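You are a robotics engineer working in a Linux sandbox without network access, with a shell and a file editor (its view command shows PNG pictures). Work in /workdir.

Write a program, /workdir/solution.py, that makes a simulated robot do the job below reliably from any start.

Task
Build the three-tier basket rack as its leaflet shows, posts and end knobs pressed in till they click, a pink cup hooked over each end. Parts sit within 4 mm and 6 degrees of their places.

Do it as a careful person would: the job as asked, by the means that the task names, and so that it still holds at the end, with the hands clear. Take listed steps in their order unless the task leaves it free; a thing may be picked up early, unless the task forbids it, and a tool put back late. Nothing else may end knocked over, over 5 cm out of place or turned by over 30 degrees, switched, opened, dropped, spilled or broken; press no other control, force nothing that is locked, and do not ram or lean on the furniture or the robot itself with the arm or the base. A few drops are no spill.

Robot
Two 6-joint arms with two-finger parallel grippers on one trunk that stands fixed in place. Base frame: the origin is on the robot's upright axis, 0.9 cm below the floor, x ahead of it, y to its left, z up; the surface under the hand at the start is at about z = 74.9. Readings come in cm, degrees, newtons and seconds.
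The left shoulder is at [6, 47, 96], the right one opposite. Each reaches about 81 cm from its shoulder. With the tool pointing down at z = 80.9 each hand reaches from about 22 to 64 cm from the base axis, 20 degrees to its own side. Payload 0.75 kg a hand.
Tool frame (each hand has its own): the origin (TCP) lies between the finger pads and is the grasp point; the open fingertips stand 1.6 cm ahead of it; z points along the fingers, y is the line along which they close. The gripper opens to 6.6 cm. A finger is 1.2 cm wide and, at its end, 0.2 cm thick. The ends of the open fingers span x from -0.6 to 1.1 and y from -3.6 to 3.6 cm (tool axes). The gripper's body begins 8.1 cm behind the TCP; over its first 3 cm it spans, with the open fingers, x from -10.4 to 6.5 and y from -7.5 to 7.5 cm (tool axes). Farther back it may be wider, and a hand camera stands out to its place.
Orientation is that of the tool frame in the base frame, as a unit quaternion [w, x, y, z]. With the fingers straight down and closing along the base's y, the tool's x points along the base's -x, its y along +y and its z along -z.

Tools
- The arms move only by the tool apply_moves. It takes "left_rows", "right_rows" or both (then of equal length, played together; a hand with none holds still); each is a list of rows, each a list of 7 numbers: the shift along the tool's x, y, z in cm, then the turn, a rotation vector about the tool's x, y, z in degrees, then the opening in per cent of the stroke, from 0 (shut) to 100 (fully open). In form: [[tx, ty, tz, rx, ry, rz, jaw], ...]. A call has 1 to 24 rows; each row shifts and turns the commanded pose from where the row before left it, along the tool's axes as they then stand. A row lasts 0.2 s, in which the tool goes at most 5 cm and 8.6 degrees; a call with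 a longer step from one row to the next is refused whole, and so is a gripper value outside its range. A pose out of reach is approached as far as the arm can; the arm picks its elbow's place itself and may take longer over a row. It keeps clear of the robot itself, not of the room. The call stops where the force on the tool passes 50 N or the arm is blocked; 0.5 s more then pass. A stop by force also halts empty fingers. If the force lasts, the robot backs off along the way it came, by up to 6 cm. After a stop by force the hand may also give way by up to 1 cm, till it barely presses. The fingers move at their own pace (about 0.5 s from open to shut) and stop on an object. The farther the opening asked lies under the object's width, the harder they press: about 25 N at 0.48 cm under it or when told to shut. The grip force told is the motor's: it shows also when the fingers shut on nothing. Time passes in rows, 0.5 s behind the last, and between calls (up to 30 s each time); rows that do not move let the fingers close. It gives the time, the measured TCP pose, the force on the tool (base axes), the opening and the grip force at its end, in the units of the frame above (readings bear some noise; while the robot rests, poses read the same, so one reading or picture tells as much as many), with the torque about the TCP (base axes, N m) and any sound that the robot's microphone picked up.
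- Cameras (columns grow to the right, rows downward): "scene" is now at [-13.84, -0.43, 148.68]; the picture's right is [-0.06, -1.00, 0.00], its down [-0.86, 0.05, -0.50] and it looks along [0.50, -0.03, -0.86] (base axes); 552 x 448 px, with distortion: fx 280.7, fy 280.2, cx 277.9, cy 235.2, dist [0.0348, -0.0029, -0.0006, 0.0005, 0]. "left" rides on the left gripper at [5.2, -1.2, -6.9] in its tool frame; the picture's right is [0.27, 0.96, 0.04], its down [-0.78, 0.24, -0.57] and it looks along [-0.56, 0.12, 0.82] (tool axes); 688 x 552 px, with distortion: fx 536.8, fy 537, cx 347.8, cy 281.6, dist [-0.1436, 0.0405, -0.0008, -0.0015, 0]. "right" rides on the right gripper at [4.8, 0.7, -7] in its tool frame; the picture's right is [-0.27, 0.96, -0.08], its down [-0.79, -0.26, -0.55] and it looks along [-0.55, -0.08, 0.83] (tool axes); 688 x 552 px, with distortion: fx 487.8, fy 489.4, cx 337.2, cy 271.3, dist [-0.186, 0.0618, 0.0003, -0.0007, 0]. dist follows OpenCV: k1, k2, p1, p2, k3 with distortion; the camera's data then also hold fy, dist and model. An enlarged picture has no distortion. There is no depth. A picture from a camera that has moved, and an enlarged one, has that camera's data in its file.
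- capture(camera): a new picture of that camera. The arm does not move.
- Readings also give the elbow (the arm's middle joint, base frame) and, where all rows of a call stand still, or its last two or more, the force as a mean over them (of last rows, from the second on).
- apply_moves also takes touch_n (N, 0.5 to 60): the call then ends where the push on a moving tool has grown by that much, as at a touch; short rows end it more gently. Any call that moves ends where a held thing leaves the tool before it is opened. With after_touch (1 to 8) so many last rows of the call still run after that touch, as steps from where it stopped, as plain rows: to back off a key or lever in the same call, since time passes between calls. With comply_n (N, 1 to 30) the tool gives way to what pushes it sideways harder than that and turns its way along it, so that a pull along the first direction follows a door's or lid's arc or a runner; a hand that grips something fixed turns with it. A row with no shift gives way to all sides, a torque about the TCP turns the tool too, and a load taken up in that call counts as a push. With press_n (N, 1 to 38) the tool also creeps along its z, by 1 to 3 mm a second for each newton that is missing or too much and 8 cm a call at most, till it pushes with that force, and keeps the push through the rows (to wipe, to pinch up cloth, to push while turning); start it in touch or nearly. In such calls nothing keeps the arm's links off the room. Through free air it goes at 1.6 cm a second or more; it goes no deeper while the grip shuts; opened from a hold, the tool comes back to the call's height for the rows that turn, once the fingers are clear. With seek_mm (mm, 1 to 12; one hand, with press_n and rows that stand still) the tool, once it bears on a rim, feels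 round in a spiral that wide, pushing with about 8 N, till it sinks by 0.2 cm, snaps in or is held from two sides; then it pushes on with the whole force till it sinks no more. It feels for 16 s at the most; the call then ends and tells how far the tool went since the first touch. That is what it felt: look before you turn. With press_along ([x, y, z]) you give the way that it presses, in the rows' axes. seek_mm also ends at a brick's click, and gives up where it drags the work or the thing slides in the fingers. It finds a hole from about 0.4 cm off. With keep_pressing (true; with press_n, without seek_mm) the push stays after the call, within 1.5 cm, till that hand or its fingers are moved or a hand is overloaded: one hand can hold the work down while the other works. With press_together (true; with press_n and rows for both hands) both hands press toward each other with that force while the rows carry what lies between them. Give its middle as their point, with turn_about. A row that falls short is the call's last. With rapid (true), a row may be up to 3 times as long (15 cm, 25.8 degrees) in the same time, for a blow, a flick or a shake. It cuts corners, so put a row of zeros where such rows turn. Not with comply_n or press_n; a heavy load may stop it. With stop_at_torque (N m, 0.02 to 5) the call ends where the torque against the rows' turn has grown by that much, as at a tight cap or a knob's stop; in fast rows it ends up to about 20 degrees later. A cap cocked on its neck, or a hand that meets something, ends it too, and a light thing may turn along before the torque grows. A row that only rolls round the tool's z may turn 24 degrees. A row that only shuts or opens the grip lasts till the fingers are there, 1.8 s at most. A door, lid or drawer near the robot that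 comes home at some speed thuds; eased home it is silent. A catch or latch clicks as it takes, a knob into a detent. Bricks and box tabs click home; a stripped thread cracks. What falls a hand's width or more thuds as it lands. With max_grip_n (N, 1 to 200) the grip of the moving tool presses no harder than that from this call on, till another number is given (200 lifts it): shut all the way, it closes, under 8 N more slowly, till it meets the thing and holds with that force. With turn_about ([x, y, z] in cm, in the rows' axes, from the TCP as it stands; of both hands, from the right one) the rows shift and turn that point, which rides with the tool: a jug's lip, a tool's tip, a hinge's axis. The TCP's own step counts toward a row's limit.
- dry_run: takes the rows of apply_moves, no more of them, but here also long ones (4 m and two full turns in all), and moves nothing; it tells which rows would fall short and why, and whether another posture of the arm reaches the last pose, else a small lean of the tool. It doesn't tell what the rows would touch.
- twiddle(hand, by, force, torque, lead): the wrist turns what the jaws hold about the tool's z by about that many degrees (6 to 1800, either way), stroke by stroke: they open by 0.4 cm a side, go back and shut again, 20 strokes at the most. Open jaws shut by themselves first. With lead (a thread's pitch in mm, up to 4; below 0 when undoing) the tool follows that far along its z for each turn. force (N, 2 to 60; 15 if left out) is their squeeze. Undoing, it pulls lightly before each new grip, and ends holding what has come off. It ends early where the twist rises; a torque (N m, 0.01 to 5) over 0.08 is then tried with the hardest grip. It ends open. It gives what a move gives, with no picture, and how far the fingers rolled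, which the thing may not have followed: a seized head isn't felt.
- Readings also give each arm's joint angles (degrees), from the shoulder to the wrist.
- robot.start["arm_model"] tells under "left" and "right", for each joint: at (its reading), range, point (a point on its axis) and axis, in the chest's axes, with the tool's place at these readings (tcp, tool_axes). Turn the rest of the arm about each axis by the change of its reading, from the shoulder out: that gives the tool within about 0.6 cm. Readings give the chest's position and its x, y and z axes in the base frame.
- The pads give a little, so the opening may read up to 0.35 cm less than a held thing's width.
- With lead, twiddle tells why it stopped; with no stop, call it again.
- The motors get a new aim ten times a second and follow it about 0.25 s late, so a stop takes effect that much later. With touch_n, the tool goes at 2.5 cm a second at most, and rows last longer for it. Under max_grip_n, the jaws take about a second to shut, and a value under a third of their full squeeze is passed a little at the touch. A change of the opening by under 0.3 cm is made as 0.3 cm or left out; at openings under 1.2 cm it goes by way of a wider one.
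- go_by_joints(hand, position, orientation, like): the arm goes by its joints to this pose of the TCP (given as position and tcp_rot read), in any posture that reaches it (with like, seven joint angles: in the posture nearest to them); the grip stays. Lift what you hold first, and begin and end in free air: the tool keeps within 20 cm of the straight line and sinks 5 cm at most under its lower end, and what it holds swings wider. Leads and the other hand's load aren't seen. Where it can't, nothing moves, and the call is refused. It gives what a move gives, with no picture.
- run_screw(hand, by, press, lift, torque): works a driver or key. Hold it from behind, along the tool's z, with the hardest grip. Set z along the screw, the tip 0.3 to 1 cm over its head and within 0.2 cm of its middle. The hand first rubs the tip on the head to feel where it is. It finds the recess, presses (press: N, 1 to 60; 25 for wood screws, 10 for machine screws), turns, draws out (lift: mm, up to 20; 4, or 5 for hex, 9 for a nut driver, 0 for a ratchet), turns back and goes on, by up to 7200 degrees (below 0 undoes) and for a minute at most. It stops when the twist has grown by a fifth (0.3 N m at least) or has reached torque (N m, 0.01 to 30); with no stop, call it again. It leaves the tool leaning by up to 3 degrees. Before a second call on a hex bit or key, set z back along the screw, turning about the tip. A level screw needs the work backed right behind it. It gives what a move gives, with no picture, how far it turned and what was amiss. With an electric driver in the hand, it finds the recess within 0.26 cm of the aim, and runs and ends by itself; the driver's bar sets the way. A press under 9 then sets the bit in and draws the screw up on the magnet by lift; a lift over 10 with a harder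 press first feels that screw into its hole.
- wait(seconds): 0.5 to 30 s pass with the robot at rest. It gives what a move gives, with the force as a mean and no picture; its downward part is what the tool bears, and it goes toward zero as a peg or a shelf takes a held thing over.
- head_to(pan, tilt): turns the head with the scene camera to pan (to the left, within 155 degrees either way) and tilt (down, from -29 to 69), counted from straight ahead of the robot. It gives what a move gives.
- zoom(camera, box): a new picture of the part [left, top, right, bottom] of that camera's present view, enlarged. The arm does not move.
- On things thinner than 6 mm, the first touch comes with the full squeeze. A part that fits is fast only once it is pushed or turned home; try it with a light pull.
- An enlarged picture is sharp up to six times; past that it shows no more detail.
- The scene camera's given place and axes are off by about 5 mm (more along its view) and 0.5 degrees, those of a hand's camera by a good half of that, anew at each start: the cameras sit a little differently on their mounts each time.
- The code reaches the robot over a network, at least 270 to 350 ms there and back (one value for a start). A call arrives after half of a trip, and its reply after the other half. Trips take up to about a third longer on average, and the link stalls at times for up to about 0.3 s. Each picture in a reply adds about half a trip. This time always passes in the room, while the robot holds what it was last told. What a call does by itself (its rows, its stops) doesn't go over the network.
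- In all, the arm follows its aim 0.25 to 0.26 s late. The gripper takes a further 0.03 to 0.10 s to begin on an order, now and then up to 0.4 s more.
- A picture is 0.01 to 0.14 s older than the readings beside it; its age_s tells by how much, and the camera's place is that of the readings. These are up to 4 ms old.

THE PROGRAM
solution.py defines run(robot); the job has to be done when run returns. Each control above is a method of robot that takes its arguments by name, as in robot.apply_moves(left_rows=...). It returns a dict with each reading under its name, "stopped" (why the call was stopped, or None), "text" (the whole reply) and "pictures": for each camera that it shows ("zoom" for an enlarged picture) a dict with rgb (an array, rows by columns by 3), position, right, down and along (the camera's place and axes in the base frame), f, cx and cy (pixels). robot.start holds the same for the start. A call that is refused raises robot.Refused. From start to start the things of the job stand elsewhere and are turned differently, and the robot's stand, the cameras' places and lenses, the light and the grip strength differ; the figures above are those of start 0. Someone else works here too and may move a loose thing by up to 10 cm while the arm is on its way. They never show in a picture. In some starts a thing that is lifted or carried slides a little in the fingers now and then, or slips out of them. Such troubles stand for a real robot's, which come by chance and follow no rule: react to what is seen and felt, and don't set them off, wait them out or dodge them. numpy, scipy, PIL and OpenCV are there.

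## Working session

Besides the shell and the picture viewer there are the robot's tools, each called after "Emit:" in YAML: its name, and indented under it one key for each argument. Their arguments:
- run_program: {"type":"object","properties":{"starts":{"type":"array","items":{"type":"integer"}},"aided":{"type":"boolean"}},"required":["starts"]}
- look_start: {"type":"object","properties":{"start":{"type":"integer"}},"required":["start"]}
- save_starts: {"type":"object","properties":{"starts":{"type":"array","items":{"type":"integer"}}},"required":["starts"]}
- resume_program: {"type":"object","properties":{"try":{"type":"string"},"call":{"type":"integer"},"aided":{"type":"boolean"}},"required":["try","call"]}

Start 0 reads:
time: 0.0
left_position: [27.27, 9.99, 106.54]
left_tcp_rot: [-0.004, 0.001, 1.0, 0.005]
left_wrist_force: [-0.4, 0.4, -0.5]
left_torque: [-0.02, 0.02, -0.01]
left_width: 6.59
left_grip_force: 0.1
left_joint angles: [60.1, 14.1, 0.0, 70.4, 0.1, 96.3, 60.0]
left_elbow: [12.5, 35.71, 123.61]
right_position: [40.93, -23.99, 101.3]
right_tcp_rot: [-0.005, 0.0, 1.0, -0.004]
right_wrist_force: [-0.9, -0.2, 0.1]
right_torque: [0.01, 0.01, -0.01]
right_width: 6.59
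right_grip_force: 0.1
right_joint angles: [33.4, 12.4, 0.0, 82.9, -0.1, 85.5, 33.4]
right_elbow: [16.2, -40.29, 124.0]
chest position: [-0.0, 0.0, 96.01]
chest axes: [[1.0, -0.0004, 0.0], [0.0004, 1.0, 0.0], [0.0, 0.0, 1.0]]
head pan, tilt: [-3.6, 59.8]
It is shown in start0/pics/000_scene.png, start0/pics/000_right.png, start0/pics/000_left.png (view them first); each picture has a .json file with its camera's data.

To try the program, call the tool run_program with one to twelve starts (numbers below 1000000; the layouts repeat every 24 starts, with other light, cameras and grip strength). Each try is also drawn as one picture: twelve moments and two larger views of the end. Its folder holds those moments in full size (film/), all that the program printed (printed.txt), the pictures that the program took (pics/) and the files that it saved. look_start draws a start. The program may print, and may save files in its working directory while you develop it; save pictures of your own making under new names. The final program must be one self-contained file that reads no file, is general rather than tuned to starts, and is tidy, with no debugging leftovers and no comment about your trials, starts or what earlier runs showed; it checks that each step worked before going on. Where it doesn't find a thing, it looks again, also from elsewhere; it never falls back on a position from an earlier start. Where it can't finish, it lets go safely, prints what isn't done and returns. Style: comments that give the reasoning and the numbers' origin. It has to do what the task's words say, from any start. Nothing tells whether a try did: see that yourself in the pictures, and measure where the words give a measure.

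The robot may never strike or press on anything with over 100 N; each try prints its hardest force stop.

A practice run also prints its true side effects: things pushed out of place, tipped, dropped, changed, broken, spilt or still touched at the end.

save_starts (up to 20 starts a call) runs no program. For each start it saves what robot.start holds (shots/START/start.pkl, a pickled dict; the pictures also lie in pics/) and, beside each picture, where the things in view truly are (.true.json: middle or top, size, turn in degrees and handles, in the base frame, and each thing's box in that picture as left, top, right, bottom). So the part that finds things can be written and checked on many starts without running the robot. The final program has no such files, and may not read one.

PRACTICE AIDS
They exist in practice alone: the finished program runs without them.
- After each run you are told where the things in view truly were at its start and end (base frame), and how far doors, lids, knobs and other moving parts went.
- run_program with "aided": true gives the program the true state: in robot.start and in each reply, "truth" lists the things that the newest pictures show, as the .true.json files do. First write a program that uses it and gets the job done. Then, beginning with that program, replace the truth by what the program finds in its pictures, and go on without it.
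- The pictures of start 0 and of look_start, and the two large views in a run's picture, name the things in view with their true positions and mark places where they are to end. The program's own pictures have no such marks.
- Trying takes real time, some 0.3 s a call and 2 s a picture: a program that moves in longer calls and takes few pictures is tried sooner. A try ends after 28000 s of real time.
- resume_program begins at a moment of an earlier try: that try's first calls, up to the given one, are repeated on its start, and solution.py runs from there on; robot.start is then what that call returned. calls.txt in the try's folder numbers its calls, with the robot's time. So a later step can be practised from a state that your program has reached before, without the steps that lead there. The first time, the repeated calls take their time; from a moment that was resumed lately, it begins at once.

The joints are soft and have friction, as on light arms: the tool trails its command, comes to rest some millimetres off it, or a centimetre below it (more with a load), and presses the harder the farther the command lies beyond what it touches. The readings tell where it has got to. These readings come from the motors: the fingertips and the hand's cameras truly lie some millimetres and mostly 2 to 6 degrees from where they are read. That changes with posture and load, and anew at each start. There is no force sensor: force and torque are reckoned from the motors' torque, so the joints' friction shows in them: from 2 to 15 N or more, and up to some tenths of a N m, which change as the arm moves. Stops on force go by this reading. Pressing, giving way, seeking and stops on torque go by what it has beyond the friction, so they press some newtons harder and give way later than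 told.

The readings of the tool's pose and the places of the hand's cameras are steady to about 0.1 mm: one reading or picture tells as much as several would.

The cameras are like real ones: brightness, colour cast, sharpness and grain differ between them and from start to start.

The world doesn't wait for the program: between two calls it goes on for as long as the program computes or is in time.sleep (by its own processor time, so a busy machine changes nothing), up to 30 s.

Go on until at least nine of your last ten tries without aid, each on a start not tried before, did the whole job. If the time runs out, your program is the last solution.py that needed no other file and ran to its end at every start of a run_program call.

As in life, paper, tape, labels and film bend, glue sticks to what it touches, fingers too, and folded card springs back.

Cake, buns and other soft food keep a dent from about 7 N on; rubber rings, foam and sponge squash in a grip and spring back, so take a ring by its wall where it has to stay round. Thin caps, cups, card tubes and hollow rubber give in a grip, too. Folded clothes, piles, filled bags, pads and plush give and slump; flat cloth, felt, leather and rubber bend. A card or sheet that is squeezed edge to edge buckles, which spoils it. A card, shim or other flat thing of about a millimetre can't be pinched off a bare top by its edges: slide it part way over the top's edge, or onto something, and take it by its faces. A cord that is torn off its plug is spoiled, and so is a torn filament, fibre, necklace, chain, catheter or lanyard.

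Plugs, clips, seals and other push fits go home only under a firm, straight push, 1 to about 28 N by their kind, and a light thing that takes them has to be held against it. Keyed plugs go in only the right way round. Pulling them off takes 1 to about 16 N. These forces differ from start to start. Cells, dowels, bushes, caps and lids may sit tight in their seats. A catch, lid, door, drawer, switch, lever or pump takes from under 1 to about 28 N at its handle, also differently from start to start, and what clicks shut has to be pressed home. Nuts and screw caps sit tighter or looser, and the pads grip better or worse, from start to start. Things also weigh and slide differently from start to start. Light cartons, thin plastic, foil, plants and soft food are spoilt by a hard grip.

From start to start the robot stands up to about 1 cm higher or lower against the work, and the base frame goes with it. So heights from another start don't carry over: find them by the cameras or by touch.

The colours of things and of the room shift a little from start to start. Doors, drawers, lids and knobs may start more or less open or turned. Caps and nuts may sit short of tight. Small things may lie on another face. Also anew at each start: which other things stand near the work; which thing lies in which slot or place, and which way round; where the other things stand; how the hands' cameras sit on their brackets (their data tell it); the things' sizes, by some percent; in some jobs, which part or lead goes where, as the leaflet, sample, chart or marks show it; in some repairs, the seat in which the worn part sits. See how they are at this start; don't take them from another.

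```bash
cd /workdir; ls -laR . | head -50; cat start0/pics/*.json; nproc; free -g; python3 -c "import cv2, numpy, scipy; print(cv2.__version__, numpy.__version__, scipy.__version__)"; pip list 2>/dev/null
```

```text
.:
total 16
drwxr-xr-x  4 agent agent 4096 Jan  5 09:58 .
drwxr-xr-x 22 root  root  4096 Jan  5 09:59 ..
drwxr-xr-x  2 agent agent 4096 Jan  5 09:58 pics
drwxr-xr-x  3 agent agent 4096 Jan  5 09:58 start0

./pics:
total 8
drwxr-xr-x 2 agent agent 4096 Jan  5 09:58 .
drwxr-xr-x 4 agent agent 4096 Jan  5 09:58 ..

./start0:
total 12
drwxr-xr-x 3 agent agent 4096 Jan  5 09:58 .
drwxr-xr-x 4 agent agent 4096 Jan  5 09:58 ..
drwxr-xr-x 2 agent agent 4096 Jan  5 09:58 pics

./start0/pics:
total 1324
drwxr-xr-x 2 agent agent   4096 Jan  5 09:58 .
drwxr-xr-x 3 agent agent   4096 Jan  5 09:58 ..
-rw-r--r-- 1 agent agent    275 Jan  1  1970 000_left.json
-rw-r--r-- 1 agent agent 441905 Jan  1  1970 000_left.png
-rw-r--r-- 1 agent agent    275 Jan  1  1970 000_right.json
-rw-r--r-- 1 agent agent 566250 Jan  1  1970 000_right.png
-rw-r--r-- 1 agent agent    274 Jan  1  1970 000_scene.json
-rw-r--r-- 1 agent agent 321045 Jan  1  1970 000_scene.png
{"position": [22.04, 8.71, 113.52], "right": [-0.2661, 0.9634, -0.0332], "down": [0.7872, 0.237, 0.5692], "along": [0.5563, 0.1253, -0.8214], "f": 536.8, "cx": 347.8, "cy": 281.6, "fy": 537.0, "dist": [-0.1436, 0.0405, -0.0008, -0.0015, 0], "model": "radial", "age_s": 0.035}{"position": [36.16, -23.22, 108.2], "right": [0.2675, 0.9612, 0.0671], "down": [0.7974, -0.2598, 0.5447], "along": [0.5409, -0.0922, -0.8359], "f": 487.8, "cx": 337.2, "cy": 271.3, "fy": 489.4, "dist": [-0.186, 0.0618, 0.0003, -0.0007, 0], "model": "radial", "age_s": 0.032}{"position": [-13.84, -0.43, 148.68], "right": [-0.0625, -0.998, 0.0], "down": [-0.8622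, 0.054, -0.5037], "along": [0.5027, -0.0315, -0.8639], "f": 280.7, "cx": 277.9, "cy": 235.2, "fy": 280.2, "dist": [0.0348, -0.0029, -0.0006, 0.0005, 0], "model": "radial", "age_s": 0.04}2
               total        used        free      shared  buff/cache   available
Mem:               3           0           3           0           0           3
Swap:              0           0           0
4.12.0 2.3.5 1.16.1
```

View /workdir/start0/pics/000_scene.png

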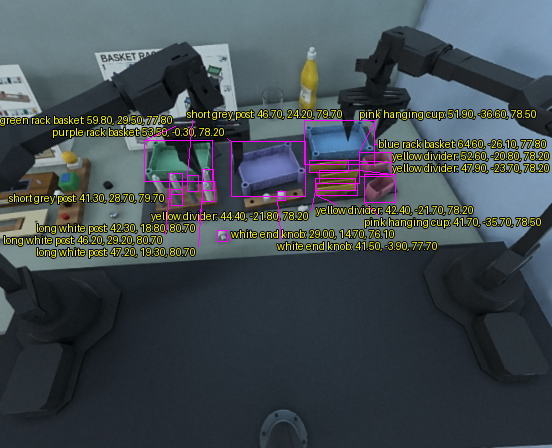

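View /workdir/start0/pics/000_right.png

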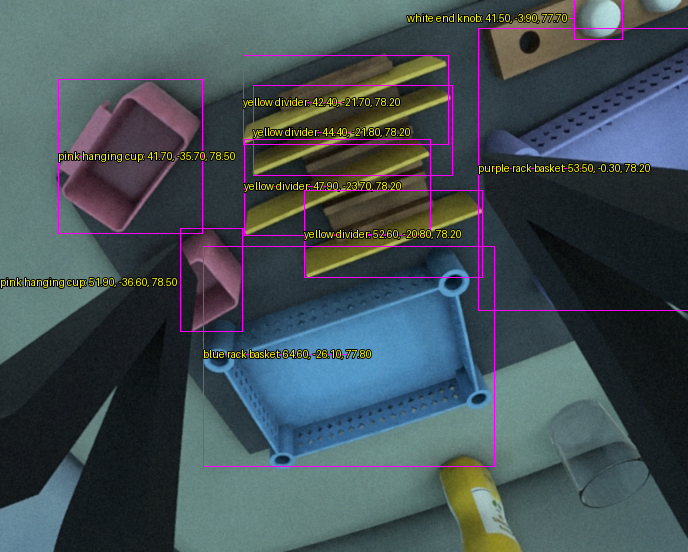

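View /workdir/start0/pics/000_left.png

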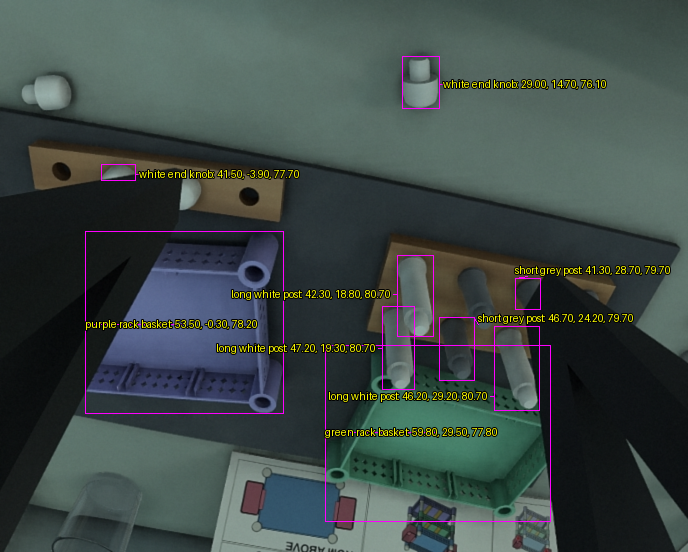

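Emit:
save_starts:
  starts: [0,1,2,3,4,5,6,7,8,9,10,11,12,13,14,15,16,17,18,19]

```text
shots/0: start.pkl, pics/000_scene.true.json, pics/000_right.true.json, pics/000_left.true.json
shots/1: start.pkl, pics/000_scene.true.json, pics/000_right.true.json, pics/000_left.true.json
shots/2: start.pkl, pics/000_scene.true.json, pics/000_right.true.json, pics/000_left.true.json
shots/3: start.pkl, pics/000_scene.true.json, pics/000_right.true.json, pics/000_left.true.json
shots/4: start.pkl, pics/000_scene.true.json, pics/000_right.true.json, pics/000_left.true.json
shots/5: start.pkl, pics/000_scene.true.json, pics/000_right.true.json, pics/000_left.true.json
shots/6: start.pkl, pics/000_scene.true.json, pics/000_right.true.json, pics/000_left.true.json
shots/7: start.pkl, pics/000_scene.true.json, pics/000_right.true.json, pics/000_left.true.json
shots/8: start.pkl, pics/000_scene.true.json, pics/000_right.true.json, pics/000_left.true.json
shots/9: start.pkl, pics/000_scene.true.json, pics/000_right.true.json, pics/000_left.true.json
shots/10: start.pkl, pics/000_scene.true.json, pics/000_right.true.json, pics/000_left.true.json
shots/11: start.pkl, pics/000_scene.true.json, pics/000_right.true.json, pics/000_left.true.json
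shots/12: start.pkl, pics/000_scene.true.json, pics/000_right.true.json, pics/000_left.true.json
shots/13: start.pkl, pics/000_scene.true.json, pics/000_right.true.json, pics/000_left.true.json
shots/14: start.pkl, pics/000_scene.true.json, pics/000_right.true.json, pics/000_left.true.json
shots/15: start.pkl, pics/000_scene.true.json, pics/000_right.true.json, pics/000_left.true.json
shots/16: start.pkl, pics/000_scene.true.json, pics/000_right.true.json, pics/000_left.true.json
shots/17: start.pkl, pics/000_scene.true.json, pics/000_right.true.json, pics/000_left.true.json
shots/18: start.pkl, pics/000_scene.true.json, pics/000_right.true.json, pics/000_left.true.json
shots/19: start.pkl, pics/000_scene.true.json, pics/000_right.true.json, pics/000_left.true.json
```

Emit:
save_starts:
  starts: [20,21,22,23]

```text
shots/20: start.pkl, pics/000_scene.true.json, pics/000_right.true.json, pics/000_left.true.json
shots/21: start.pkl, pics/000_scene.true.json, pics/000_right.true.json, pics/000_left.true.json
shots/22: start.pkl, pics/000_scene.true.json, pics/000_right.true.json, pics/000_left.true.json
shots/23: start.pkl, pics/000_scene.true.json, pics/000_right.true.json, pics/000_left.true.json
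```

```bash
cd /workdir; ls shots/0 shots/0/pics; cat shots/0/pics/000_scene.true.json; echo; python3 -c "
import pickle
d=pickle.load(open('shots/0/start.pkl','rb'))
for k,v in d.items():
    if k=='pictures':
        for c,p in v.items(): print(c,{a:(b.shape if a=='rgb' else b) for a,b in p.items()})
    else: print(k,':',v)
"
```

```text
shots/0:
pics
start.pkl

shots/0/pics:
000_left.json
000_left.png
000_left.true.json
000_right.json
000_right.png
000_right.true.json
000_scene.json
000_scene.png
000_scene.true.json
{"time_s": 0.0, "things": [{"name": "purple rack basket", "centre": [53.5, -0.3, 78.2], "size": [21.4, 15.7, 4.6], "yaw": -76.0, "tilt": 0, "foot_top_z": [75.9, 80.4], "box": [231, 141, 305, 196]}, {"name": "green rack basket", "centre": [59.8, 29.5, 77.8], "size": [21.4, 15.7, 3.8], "yaw": -92.0, "tilt": 0, "foot_top_z": [75.9, 79.7], "box": [144, 140, 212, 181]}, {"name": "blue rack basket", "centre": [64.6, -26.1, 77.8], "size": [21.4, 15.7, 3.8], "yaw": 93.0, "tilt": 0, "foot_top_z": [75.9, 79.7], "box": [304, 120, 374, 164]}, {"name": "yellow divider", "centre": [42.4, -21.7, 78.2], "size": [12.9, 0.3, 3.6], "yaw": 95.0, "tilt": 0, "foot_top_z": [76.4, 80.1], "box": [316, 183, 357, 195]}, {"name": "yellow divider", "centre": [44.4, -21.8, 78.2], "size": [12.9, 0.3, 3.6], "yaw": 95.0, "tilt": 0, "foot_top_z": [76.4, 80.1], "box": [315, 178, 355, 190]}, {"name": "yellow divider", "centre": [47.9, -23.7, 78.2], "size": [12.9, 0.3, 3.6], "yaw": 98.0, "tilt": 0, "foot_top_z": [76.4, 80.1], "box": [319, 170, 359, 183]}, {"name": "yellow divider", "centre": [52.6, -20.8, 78.2], "size": [12.9, 0.3, 3.6], "yaw": -85.0, "tilt": 0, "foot_top_z": [76.4, 80.1], "box": [309, 160, 348, 172]}, {"name": "pink hanging cup", "centre": [41.7, -35.7, 78.5], "size": [5.3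, 8.0, 5.2], "yaw": -148.0, "tilt": 0, "foot_top_z": [75.9, 81.1], "box": [364, 174, 395, 202]}, {"name": "pink hanging cup", "centre": [51.9, -36.6, 78.5], "size": [5.3, 8.0, 5.2], "yaw": -165.0, "tilt": 0, "foot_top_z": [75.9, 81.1], "box": [359, 152, 391, 176]}, {"name": "long white post", "centre": [42.3, 18.8, 80.7], "size": [2.3, 2.3, 9.3], "yaw": 73.0, "tilt": 0, "foot_top_z": [76.1, 85.4], "box": [202, 181, 214, 201]}, {"name": "short grey post", "centre": [41.3, 28.7, 79.7], "size": [2.3, 2.3, 7.2], "yaw": 44.0, "tilt": 0, "foot_top_z": [76.1, 83.3], "box": [171, 189, 182, 205]}, {"name": "white end knob", "centre": [29.0, 14.7, 76.1], "size": [2.4, 2.4, 3.2], "yaw": 153.0, "tilt": 96, "foot_top_z": [74.6, 77.5], "box": [217, 230, 227, 241]}, {"name": "long white post", "centre": [46.2, 29.2, 80.7], "size": [2.3, 2.3, 9.3], "yaw": -49.0, "tilt": 0, "foot_top_z": [76.1, 85.4], "box": [169, 173, 182, 194]}, {"name": "short grey post", "centre": [46.7, 24.2, 79.7], "size": [2.3, 2.3, 7.2], "yaw": 114.0, "tilt": 0, "foot_top_z": [76.1, 83.3], "box": [187, 175, 198, 191]}, {"name": "white end knob", "centre": [41.5, -3.9, 77.7], "size": [2.4, 2.4, 3.2], "yaw": 73.0, "tilt": 0, "foot_top_z": [76.1, 79.3], "box": [277, 191, 285, 200]}, {"name": "long white post", "centre": [47.2, 19.3, 80.7], "size": [2.3, 2.3, 9.3], "yaw": 102.0, "tilt": 0, "foot_top_z": [76.1, 85.4], "box": [202, 169, 213, 190]}]}
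stopped : None
text : time: 0.0
left_position: [27.27, 9.99, 106.54]
left_tcp_rot: [-0.004, 0.001, 1.0, 0.005]
left_wrist_force: [-0.4, 0.4, -0.5]
left_torque: [-0.02, 0.02, -0.01]
left_width: 6.59
left_grip_force: 0.1
left_joint angles: [60.1, 14.1, 0.0, 70.4, 0.1, 96.3, 60.0]
left_elbow: [12.5, 35.71, 123.61]
right_position: [40.93, -23.99, 101.3]
right_tcp_rot: [-0.005, 0.0, 1.0, -0.004]
right_wrist_force: [-0.9, -0.2, 0.1]
right_torque: [0.01, 0.01, -0.01]
right_width: 6.59
right_grip_force: 0.1
right_joint angles: [33.4, 12.4, 0.0, 82.9, -0.1, 85.5, 33.4]
right_elbow: [16.2, -40.29, 124.0]
chest position: [-0.0, 0.0, 96.01]
chest axes: [[1.0, -0.0004, 0.0], [0.0004, 1.0, 0.0], [0.0, 0.0, 1.0]]
head pan, tilt: [-3.6, 59.8]
time : 0.0
left_position : [27.27, 9.99, 106.54]
left_tcp_rot : [-0.004, 0.001, 1.0, 0.005]
left_wrist_force : [-0.4, 0.4, -0.5]
left_torque : [-0.02, 0.02, -0.01]
left_width : 6.59
left_grip_force : 0.1
left_joint angles : [60.1, 14.1, 0.0, 70.4, 0.1, 96.3, 60.0]
left_elbow : [12.5, 35.71, 123.61]
right_position : [40.93, -23.99, 101.3]
right_tcp_rot : [-0.005, 0.0, 1.0, -0.004]
right_wrist_force : [-0.9, -0.2, 0.1]
right_torque : [0.01, 0.01, -0.01]
right_width : 6.59
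right_grip_force : 0.1
right_joint angles : [33.4, 12.4, 0.0, 82.9, -0.1, 85.5, 33.4]
right_elbow : [16.2, -40.29, 124.0]
chest position : [-0.0, 0.0, 96.01]
chest axes : [[1.0, -0.0004, 0.0], [0.0004, 1.0, 0.0], [0.0, 0.0, 1.0]]
head pan, tilt : [-3.6, 59.8]
scene {'position': array([-13.84,  -0.43, 148.68]), 'right': array([-0.0625, -0.998 ,  0.    ]), 'down': array([-0.8622,  0.054 , -0.5037]), 'along': array([ 0.5027, -0.0315, -0.8639]), 'f': 280.7, 'cx': 277.9, 'cy': 235.2, 'fy': 280.2, 'dist': array([ 0.0348, -0.0029, -0.0006,  0.0005,  0.    ]), 'model': 'radial', 'age_s': 0.04, 'rgb': (448, 552, 3)}
right {'position': array([ 36.16, -23.22, 108.2 ]), 'right': array([0.2675, 0.9612, 0.0671]), 'down': array([ 0.7974, -0.2598,  0.5447]), 'along': array([ 0.5409, -0.0922, -0.8359]), 'f': 487.8, 'cx': 337.2, 'cy': 271.3, 'fy': 489.4, 'dist': array([-0.186 ,  0.0618,  0.0003, -0.0007,  0.    ]), 'model': 'radial', 'age_s': 0.032, 'rgb': (552, 688, 3)}
left {'position': array([ 22.04,   8.71, 113.52]), 'right': array([-0.2661,  0.9634, -0.0332]), 'down': array([0.7872, 0.237 , 0.5692]), 'along': array([ 0.5563,  0.1253, -0.8214]), 'f': 536.8, 'cx': 347.8, 'cy': 281.6, 'fy': 537.0, 'dist': array([-0.1436,  0.0405, -0.0008, -0.0015,  0.    ]), 'model': 'radial', 'age_s': 0.035, 'rgb': (552, 688, 3)}
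arm_model : {'left': {'at': [60.1, 14.09, 0.0, 70.41, 0.06, 96.26, 60.03], 'range': [[-175.0, 175.0], [-104.0, 70.0], [0.0, 0.0], [2.0, 178.0], [-175.0, 175.0], [-105.0, 126.0], [-175.0, 175.0]], 'point': [[6.0, 47.0, -4.81], [6.0, 47.0, 0.0], [6.0, 47.0, 0.0], [12.52, 35.66, 27.65], [22.44, 18.4, 29.56], [27.4, 9.77, 30.52], [27.33, 9.89, 20.05]], 'axis': [[0.0, 0.0, -1.0], [0.8669, 0.4984, 0.0], [0.0, 0.0, 0.0], [0.8669, 0.4984, 0.0], [-0.4962, 0.8629, -0.0957], [0.867, 0.4984, -0.001], [0.0076, -0.0111, 0.9999]], 'slides': [False, False, False, False, False, False, False], 'tcp': [27.26, 9.99, 10.55], 'tool_axes': [[-1.0, 0.0006, 0.0068], [0.0006, 0.9999, 0.0111], [-0.0068, 0.0111, -0.9999]]}, 'right': {'at': [33.45, 12.37, 0.0, 82.92, -0.1, 85.5, 33.37], 'range': [[-175.0, 175.0], [-104.0, 70.0], [0.0, 0.0], [2.0, 178.0], [-175.0, 175.0], [-105.0, 126.0], [-175.0, 175.0]], 'point': [[6.0, -47.0, -4.8], [6.0, -47.0, 0.0], [6.0, -47.0, 0.0], [16.22, -40.25, 28.03], [32.83, -29.28, 26.18], [41.14, -23.79, 25.26], [41.03, -23.88, 14.79]], 'axis': [[0.0, 0.0, 1.0], [-0.5512, 0.8344, 0.0], [0.0, 0.0, 0.0], [-0.5512, 0.8344, 0.0], [0.8308, 0.5488, -0.0922], [-0.5513, 0.8343, -0.0017], [-0.0106, -0.009, -0.9999]], 'slides': [False, False, False, False, False, False, False], 'tcp': [40.94, -23.97, 5.29], 'tool_axes': [[-1.0, -0.0007, 0.0098], [-0.0008, 1.0, -0.009], [-0.0098, -0.009, -0.9999]]}}
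```

```bash
cd /workdir; python3 -c "
import json,pickle
for s in range(24):
    seen={}
    for c in ['scene','left','right']:
        d=json.load(open(f'shots/{s}/pics/000_{c}.true.json'))
        for t in d['things']:
            seen[(t['name'],tuple(t['centre']))]=t
    st=pickle.load(open(f'shots/{s}/start.pkl','rb'))
    print('==',s, st['left_position'], st['right_position'], st['head pan, tilt'])
    if s<6:
      for k in sorted(seen):
        t=seen[k]; print('  ',t['name'],t['centre'],t['size'],t['yaw'],t['tilt'],t['foot_top_z'], {a:b for a,b in t.items() if a not in ('name','centre','size','yaw','tilt','foot_top_z','box')})
"
python3 -c "
from PIL import Image
for g in range(2):
    W=Image.new('RGB',(552*3,300*4))
    for i in range(12):
        im=Image.open(f'shots/{g*12+i}/pics/000_scene.png').crop((0,0,552,300))
        W.paste(im,((i%3)*552,(i//3)*300))
    W.save(f'pics/m{g}.png')
"
```

```text
== 0 [27.27, 9.99, 106.54] [40.93, -23.99, 101.3] [-3.6, 59.8]
   blue rack basket [64.6, -26.1, 77.8] [21.4, 15.7, 3.8] 93.0 0 [75.9, 79.7] {}
   green rack basket [59.8, 29.5, 77.8] [21.4, 15.7, 3.8] -92.0 0 [75.9, 79.7] {}
   long white post [42.3, 18.8, 80.7] [2.3, 2.3, 9.3] 73.0 0 [76.1, 85.4] {}
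   long white post [46.2, 29.2, 80.7] [2.3, 2.3, 9.3] -49.0 0 [76.1, 85.4] {}
   long white post [47.2, 19.3, 80.7] [2.3, 2.3, 9.3] 102.0 0 [76.1, 85.4] {}
   pink hanging cup [41.7, -35.7, 78.5] [5.3, 8.0, 5.2] -148.0 0 [75.9, 81.1] {}
   pink hanging cup [51.9, -36.6, 78.5] [5.3, 8.0, 5.2] -165.0 0 [75.9, 81.1] {}
   purple rack basket [53.5, -0.3, 78.2] [21.4, 15.7, 4.6] -76.0 0 [75.9, 80.4] {}
   short grey post [41.3, 28.7, 79.7] [2.3, 2.3, 7.2] 44.0 0 [76.1, 83.3] {}
   short grey post [46.7, 24.2, 79.7] [2.3, 2.3, 7.2] 114.0 0 [76.1, 83.3] {}
   white end knob [29.0, 14.7, 76.1] [2.4, 2.4, 3.2] 153.0 96 [74.6, 77.5] {}
   white end knob [41.5, -3.9, 77.7] [2.4, 2.4, 3.2] 73.0 0 [76.1, 79.3] {}
   yellow divider [42.4, -21.7, 78.2] [12.9, 0.3, 3.6] 95.0 0 [76.4, 80.1] {}
   yellow divider [44.4, -21.8, 78.2] [12.9, 0.3, 3.6] 95.0 0 [76.4, 80.1] {}
   yellow divider [47.9, -23.7, 78.2] [12.9, 0.3, 3.6] 98.0 0 [76.4, 80.1] {}
   yellow divider [52.6, -20.8, 78.2] [12.9, 0.3, 3.6] -85.0 0 [76.4, 80.1] {}
== 1 [32.46, 14.19, 105.56] [33.51, -11.5, 104.76] [-0.4, 42.9]
   blue rack basket [74.9, -28.4, 77.4] [22.1, 16.2, 3.9] -58.0 0 [75.5, 79.4] {}
   green rack basket [60.5, 26.2, 77.4] [22.1, 16.2, 3.9] 89.0 0 [75.5, 79.4] {}
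   long white post [42.1, 26.3, 80.5] [2.4, 2.4, 9.6] 166.0 0 [75.7, 85.3] {}
   long white post [42.6, 16.1, 80.5] [2.4, 2.4, 9.6] -63.0 0 [75.7, 85.3] {}
   long white post [46.9, 31.6, 80.5] [2.4, 2.4, 9.6] -1.0 0 [75.7, 85.3] {}
   pink hanging cup [44.8, -35.4, 78.2] [5.5, 8.3, 5.4] -13.0 0 [75.5, 80.9] {}
   pink hanging cup [58.2, -33.9, 78.2] [5.5, 8.3, 5.4] -62.0 0 [75.5, 80.9] {}
   purple rack basket [56.6, 0.9, 77.8] [22.1, 16.2, 4.7] -83.0 0 [75.5, 80.2] {}
   short grey post [47.4, 21.4, 79.4] [2.4, 2.4, 7.5] -80.0 0 [75.7, 83.1] {}
   short grey post [47.7, 16.3, 79.4] [2.4, 2.4, 7.5] -166.0 0 [75.7, 83.1] {}
   white end knob [41.7, 11.6, 76.7] [2.5, 2.5, 3.3] 16.0 96 [75.1, 78.2] {}
   white end knob [44.2, 1.4, 77.3] [2.5, 2.5, 3.3] -15.0 0 [75.7, 79.0] {}
   yellow divider [44.7, -20.1, 77.9] [13.3, 0.3, 3.7] -83.0 0 [76.0, 79.8] {}
   yellow divider [46.9, -19.1, 77.9] [13.3, 0.3, 3.7] 97.0 0 [76.0, 79.8] {}
   yellow divider [50.3, -19.7, 77.9] [13.3, 0.3, 3.7] 103.0 0 [76.0, 79.8] {}
   yellow divider [55.2, -18.8, 77.9] [13.3, 0.3, 3.7] 97.0 0 [76.0, 79.8] {}
== 2 [33.42, 11.63, 101.64] [31.8, -15.54, 102.41] [-3.4, 43.4]
   blue rack basket [67.9, -30.6, 76.4] [23.8, 17.4, 4.2] 85.0 0 [74.3, 78.5] {}
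   green rack basket [69.9, 20.3, 76.4] [23.8, 17.4, 4.2] 88.0 0 [74.3, 78.5] {}
   long white post [49.0, 12.8, 79.7] [2.5, 2.5, 10.4] 14.0 0 [74.5, 84.9] {}
   long white post [50.7, 23.7, 79.7] [2.5, 2.5, 10.4] 138.0 0 [74.5, 84.9] {}
   long white post [54.4, 12.0, 79.7] [2.5, 2.5, 10.4] 48.0 0 [74.5, 84.9] {}
   pink hanging cup [41.9, -38.4, 77.1] [5.9, 8.9, 5.8] -75.0 10 [73.3, 80.8] {}
   pink hanging cup [53.5, -37.8, 77.2] [5.9, 8.9, 5.8] -174.0 0 [74.3, 80.1] {}
   purple rack basket [60.9, -4.5, 76.8] [23.8, 17.4, 5.1] -93.0 0 [74.3, 79.4] {}
   short grey post [49.9, 18.2, 78.5] [2.5, 2.5, 8.0] 64.0 0 [74.5, 82.6] {}
   short grey post [55.3, 17.4, 78.5] [2.5, 2.5, 8.0] -6.0 0 [74.5, 82.6] {}
   white end knob [47.4, -12.5, 76.3] [2.6, 2.6, 3.6] -54.0 0 [74.5, 78.1] {}
   white end knob [47.7, -7.2, 76.3] [2.6, 2.6, 3.6] 24.0 0 [74.5, 78.1] {}
   yellow divider [44.8, -23.5, 76.9] [14.4, 0.3, 4.0] -95.0 0 [74.9, 79.0] {}
   yellow divider [48.6, -23.9, 76.9] [14.4, 0.3, 4.0] -95.0 0 [74.9, 79.0] {}
   yellow divider [52.4, -24.2, 76.9] [14.4, 0.3, 4.0] -95.0 0 [74.9, 79.0] {}
   yellow divider [56.2, -24.6, 76.9] [14.4, 0.3, 4.0] -95.0 0 [74.9, 79.0] {}
== 3 [34.07, 9.83, 102.87] [31.65, -15.93, 106.15] [-0.4, 56.5]
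   blue rack basket [72.7, -37.9, 76.0] [21.4, 15.7, 3.8] 43.0 4 [73.2, 78.7] {}
   green rack basket [64.2, 17.5, 76.1] [21.4, 15.7, 3.8] 79.0 0 [74.2, 78.0] {}
   long white post [44.9, 27.8, 79.0] [2.3, 2.3, 9.3] 92.0 0 [74.3, 83.7] {}
   long white post [49.9, 27.9, 79.0] [2.3, 2.3, 9.3] 91.0 0 [74.3, 83.7] {}
   long white post [50.0, 22.9, 79.0] [2.3, 2.3, 9.3] -86.0 0 [74.3, 83.7] {}
   pink hanging cup [42.5, -38.6, 76.8] [5.3, 8.0, 5.2] -179.0 0 [74.2, 79.4] {}
   pink hanging cup [51.7, -38.3, 76.8] [5.3, 8.0, 5.2] 178.0 0 [74.2, 79.4] {}
   purple rack basket [55.7, -7.2, 76.4] [21.4, 15.7, 4.6] -98.0 0 [74.2, 78.7] {}
   short grey post [45.0, 22.8, 78.0] [2.3, 2.3, 7.2] -33.0 0 [74.3, 81.6] {}
   short grey post [50.1, 18.0, 78.0] [2.3, 2.3, 7.2] -89.0 0 [74.3, 81.6] {}
   white end knob [29.7, 9.9, 74.4] [2.4, 2.4, 3.2] 162.0 96 [72.5, 76.2] {}
   white end knob [42.0, -7.2, 76.0] [2.4, 2.4, 3.2] 88.0 0 [74.3, 77.6] {}
   yellow divider [42.9, -25.7, 76.5] [12.9, 0.3, 3.6] 87.0 0 [74.7, 78.3] {}
   yellow divider [44.7, -26.2, 76.5] [12.9, 0.3, 3.6] 90.0 0 [74.7, 78.3] {}
   yellow divider [49.6, -26.5, 76.5] [12.9, 0.3, 3.6] 89.0 0 [74.7, 78.3] {}
   yellow divider [51.5, -26.2, 76.5] [12.9, 0.3, 3.6] 90.0 0 [74.7, 78.3] {}
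== 4 [33.76, 10.66, 99.94] [31.63, -15.87, 103.71] [-3.4, 55.4]
   blue rack basket [68.4, 18.7, 76.9] [23.5, 17.2, 4.2] -89.0 0 [74.8, 79.0] {}
   green rack basket [68.1, -43.2, 76.9] [23.5, 17.2, 4.2] 96.0 0 [74.8, 79.0] {}
   long white post [49.2, 16.5, 80.1] [2.5, 2.5, 10.2] 156.0 0 [75.0, 85.2] {}
   long white post [49.7, 11.1, 80.1] [2.5, 2.5, 10.2] 162.0 0 [75.0, 85.2] {}
   long white post [55.1, 11.6, 80.1] [2.5, 2.5, 10.2] -171.0 0 [75.0, 85.2] {}
   pink hanging cup [45.1, -39.6, 77.7] [5.8, 8.8, 5.7] 178.0 0 [74.8, 80.5] {}
   pink hanging cup [53.1, -40.6, 77.7] [5.8, 8.8, 5.7] -3.0 0 [74.8, 80.5] {}
   purple rack basket [59.7, -6.9, 77.3] [23.5, 17.2, 5.0] -91.0 0 [74.8, 79.8] {}
   short grey post [48.7, 21.9, 79.0] [2.5, 2.5, 7.9] -111.0 0 [75.0, 82.9] {}
   short grey post [53.7, 27.8, 79.0] [2.5, 2.5, 7.9] -98.0 0 [75.0, 82.9] {}
   white end knob [46.6, -9.2, 76.8] [2.6, 2.6, 3.5] 170.0 0 [75.0, 78.5] {}
   white end knob [47.4, 6.0, 76.0] [2.6, 2.6, 3.5] 87.0 95 [74.4, 77.7] {}
   yellow divider [46.8, -25.6, 77.4] [14.2, 0.3, 4.0] -93.0 0 [75.4, 79.4] {}
   yellow divider [49.1, -26.7, 77.4] [14.2, 0.3, 4.0] -92.0 0 [75.4, 79.4] {}
   yellow divider [52.9, -26.8, 77.4] [14.2, 0.3, 4.0] -92.0 0 [75.4, 79.4] {}
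   yellow divider [55.1, -27.1, 77.4] [14.2, 0.3, 4.0] -93.0 0 [75.4, 79.4] {}
== 5 [33.88, 10.38, 97.67] [37.53, -26.14, 103.25] [-0.4, 41.0]
   blue rack basket [73.6, -34.7, 77.5] [22.3, 16.3, 4.0] 178.0 0 [75.5, 79.5] {}
   green rack basket [65.3, 21.0, 77.5] [22.3, 16.3, 4.0] -88.0 0 [75.5, 79.5] {}
   long white post [47.0, 22.8, 80.6] [2.4, 2.4, 9.7] 92.0 0 [75.7, 85.4] {}
   long white post [47.1, 17.7, 80.6] [2.4, 2.4, 9.7] -80.0 0 [75.7, 85.4] {}
   long white post [52.2, 17.8, 80.6] [2.4, 2.4, 9.7] -166.0 0 [75.7, 85.4] {}
   pink hanging cup [44.8, -38.6, 78.2] [5.5, 8.3, 5.4] -165.0 0 [75.5, 81.0] {}
   pink hanging cup [54.8, -36.2, 78.2] [5.5, 8.3, 5.4] 16.0 0 [75.5, 81.0] {}
   purple rack basket [57.9, -3.4, 77.9] [22.3, 16.3, 4.7] -95.0 0 [75.5, 80.3] {}
   short grey post [47.0, 35.0, 76.4] [2.4, 2.4, 7.5] 116.0 70 [73.9, 79.0] {}
   short grey post [47.2, 12.5, 79.5] [2.4, 2.4, 7.5] 59.0 0 [75.7, 83.2] {}
   white end knob [37.8, 13.1, 75.7] [2.5, 2.5, 3.4] 133.0 95 [73.9, 77.5] {}
   white end knob [44.9, -5.8, 77.4] [2.5, 2.5, 3.4] 48.0 0 [75.7, 79.1] {}
   yellow divider [43.8, -23.9, 78.0] [13.4, 0.3, 3.8] -88.0 0 [76.1, 79.9] {}
   yellow divider [47.4, -23.8, 78.0] [13.4, 0.3, 3.8] 92.0 0 [76.1, 79.9] {}
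   yellow divider [50.9, -23.7, 78.0] [13.4, 0.3, 3.8] 92.0 0 [76.1, 79.9] {}
   yellow divider [54.5, -23.6, 78.0] [13.4, 0.3, 3.8] -88.0 0 [76.1, 79.9] {}
== 6 [32.18, 14.82, 102.98] [34.12, -9.51, 99.14] [0.0, 55.2]
== 7 [32.42, 14.43, 106.17] [38.12, -17.04, 99.51] [4.2, 59.4]
== 8 [34.37, 23.87, 107.64] [28.06, -7.49, 104.46] [-4.3, 39.7]
== 9 [33.8, 10.44, 98.91] [30.93, -17.39, 109.47] [-5.5, 50.7]
== 10 [37.86, 17.66, 99.88] [39.16, -14.61, 97.3] [0.7, 46.3]
== 11 [33.89, 10.11, 97.58] [34.92, -23.03, 103.59] [-13.7, 56.9]
== 12 [33.97, 10.06, 97.42] [37.0, -19.49, 103.34] [1.0, 49.9]
== 13 [35.24, 3.13, 97.62] [35.62, -31.02, 108.48] [-16.8, 51.4]
== 14 [38.79, 15.52, 97.32] [32.81, -13.42, 104.68] [4.1, 51.6]
== 15 [27.81, 8.44, 106.35] [37.56, -18.17, 101.25] [-11.5, 48.8]
== 16 [38.91, 15.31, 96.18] [36.84, -19.78, 103.82] [7.6, 45.0]
== 17 [27.42, 9.5, 105.54] [36.88, -19.73, 99.84] [0.4, 59.0]
== 18 [33.33, 11.98, 100.09] [38.85, -15.34, 97.07] [6.4, 58.2]
== 19 [34.08, 9.66, 97.05] [39.57, -27.97, 99.22] [-8.3, 48.2]
== 20 [32.98, 12.95, 104.64] [36.31, -20.71, 100.49] [-6.9, 60.4]
== 21 [34.29, 8.91, 101.59] [31.0, -17.13, 106.23] [-9.9, 58.7]
== 22 [34.08, 9.99, 104.33] [30.9, -17.39, 105.71] [-8.9, 57.9]
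== 23 [33.36, 11.9, 100.66] [32.43, -14.39, 103.98] [-0.6, 53.8]
```

View /workdir/pics/m0.png

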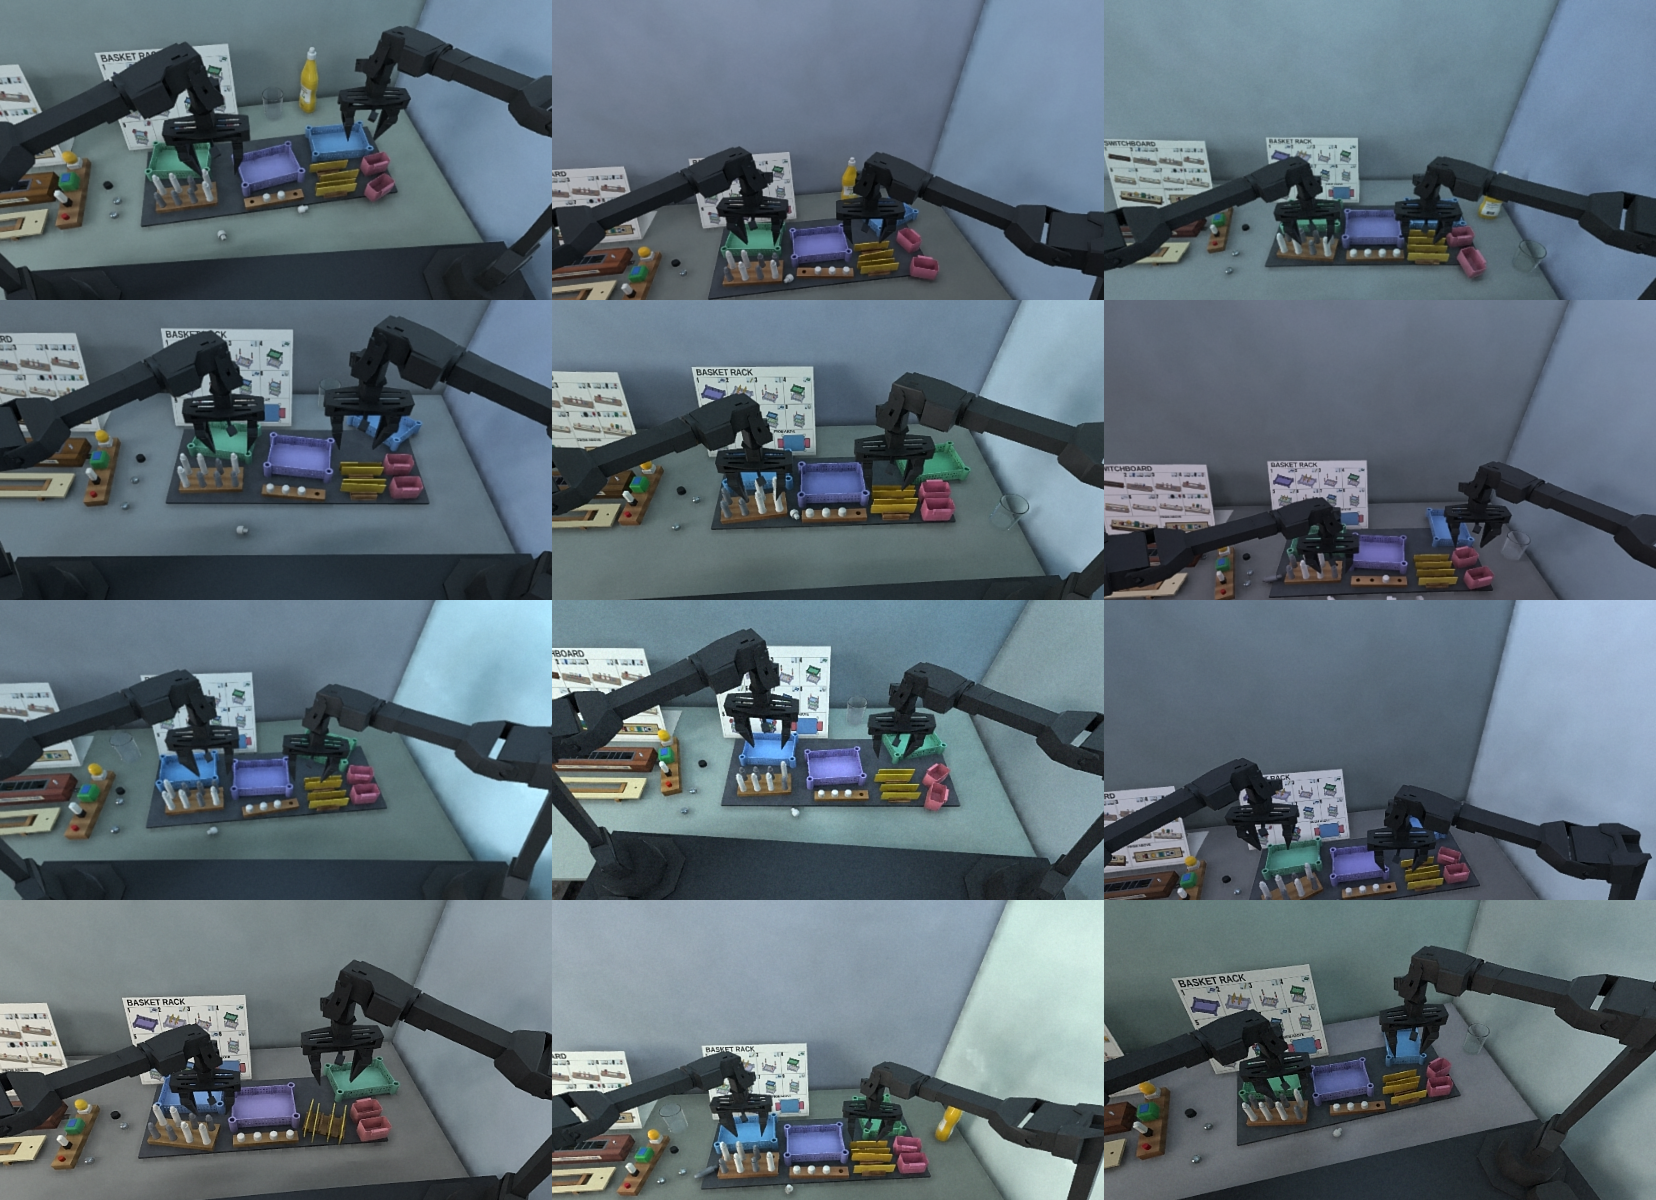

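View /workdir/pics/m1.png

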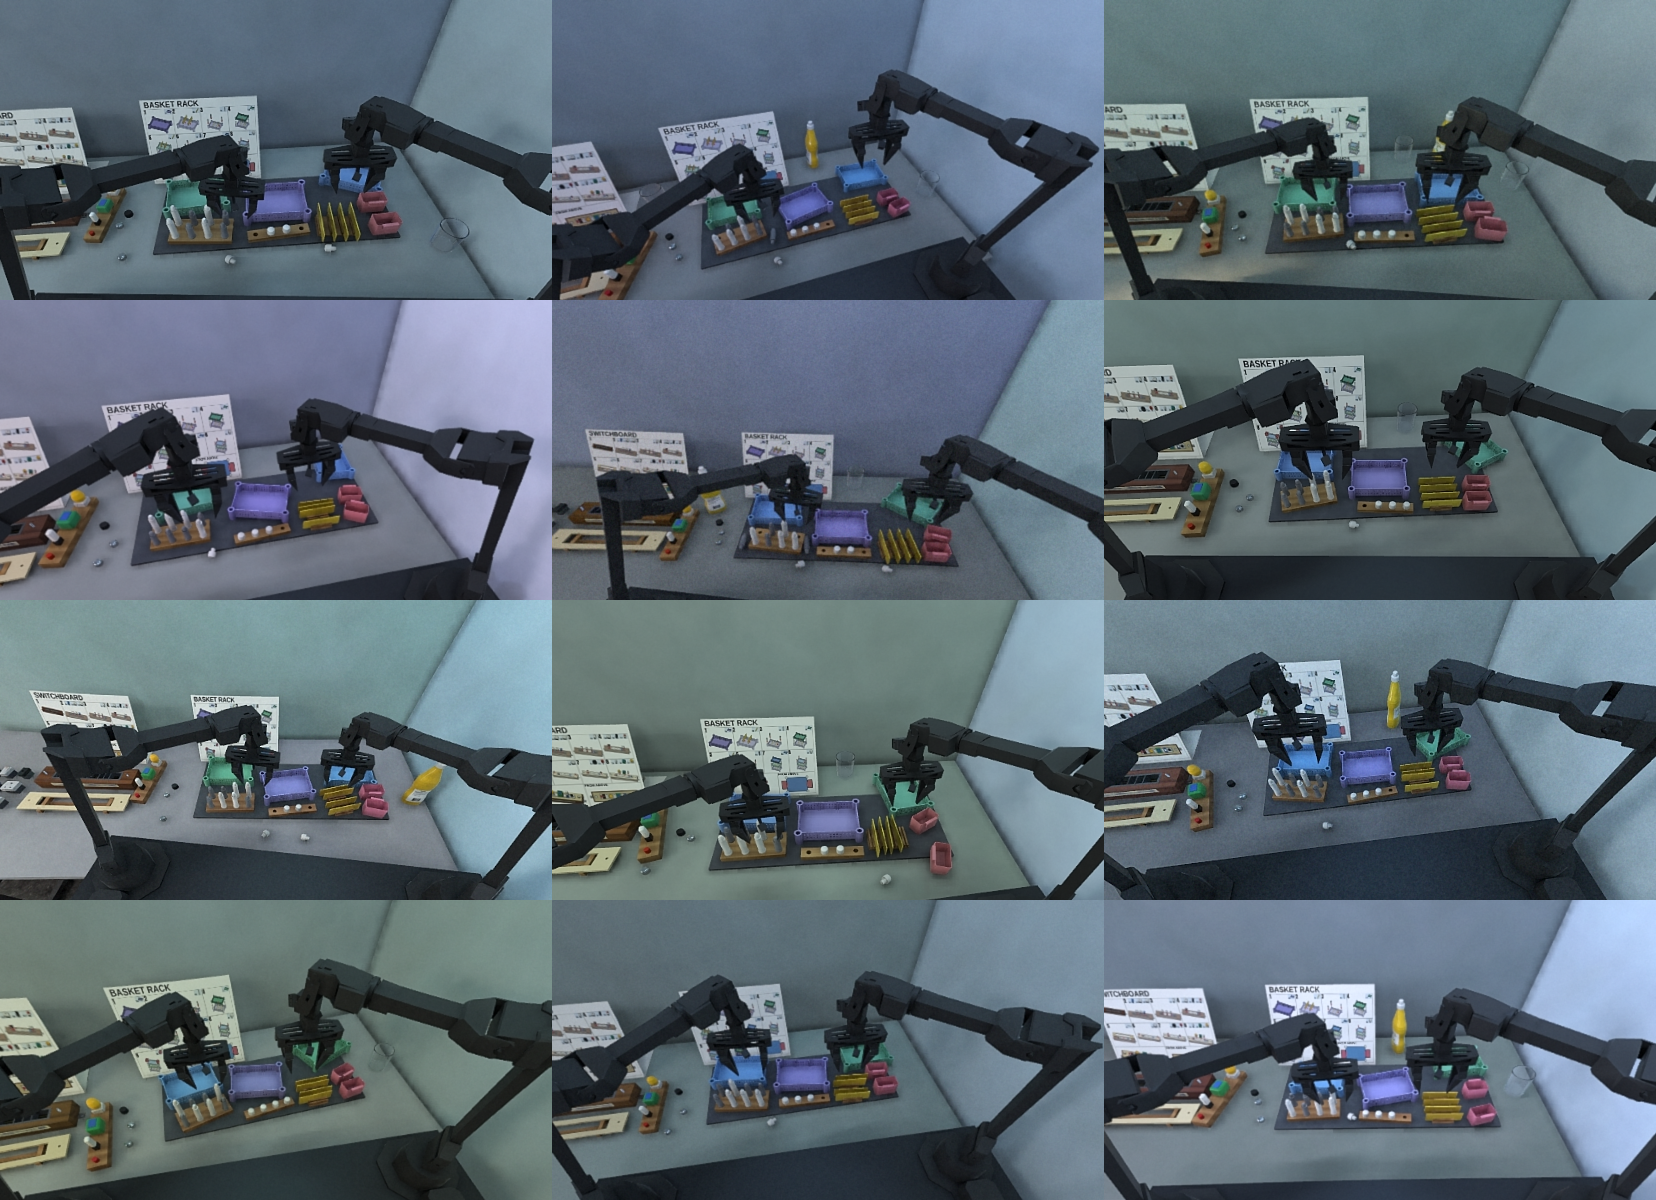

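```bash
cd /workdir; cat > solution.py <<'EOF'
import numpy as np, pickle
from scipy.spatial.transform import Rotation as Rot
def R_of(q): return Rot.from_quat([q[1],q[2],q[3],q[0]]).as_matrix()
def run(robot):
    s=robot.start
    rows={}
    for h,t in (('left',[28,45,112]),('right',[28,-45,112])):
        p=np.array(s[h+'_position']); R=R_of(s[h+'_tcp_rot'])
        d=R.T@(np.array(t)-p)/12
        rows[h+'_rows']=[[*d,0,0,0,100]]*12
    r=robot.apply_moves(**rows)
    print(r['text']); print(r.keys(), r['pictures'].keys())
    r=robot.head_to(pan=0,tilt=45)
    print(r['text']); print(r['pictures'].keys())
    r=robot.capture(camera='scene')
    print(r['text'])
    print(r.get('truth'))
    c=r['pictures']['scene']
    def px(P):
        d=np.array(P)-c['position']
        return c['cx']+c['f']*(d@c['right'])/(d@c['along']), c['cy']+c['f']*(d@c['down'])/(d@c['along'])
    for P,w in (([75,28,88],70),([76,36,95],35),([76,20,95],35),([72,36,83],35),([72,20,83],35),([53,0,78],45),([44,24,80],45),([47,-22,78],45),([47,-36,78],40),([62,-27,78],45),([40,0,78],45),([50,0,78],150)):
        u,v=px(P)
        r=robot.zoom(camera='scene',box=[int(u-w),int(v-w),int(u+w),int(v+w)])
        print(r['text'], {k:(v.shape if k=='rgb' else v) for k,v in r['pictures']['zoom'].items()})
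EOF
```

```text
(no output)
```

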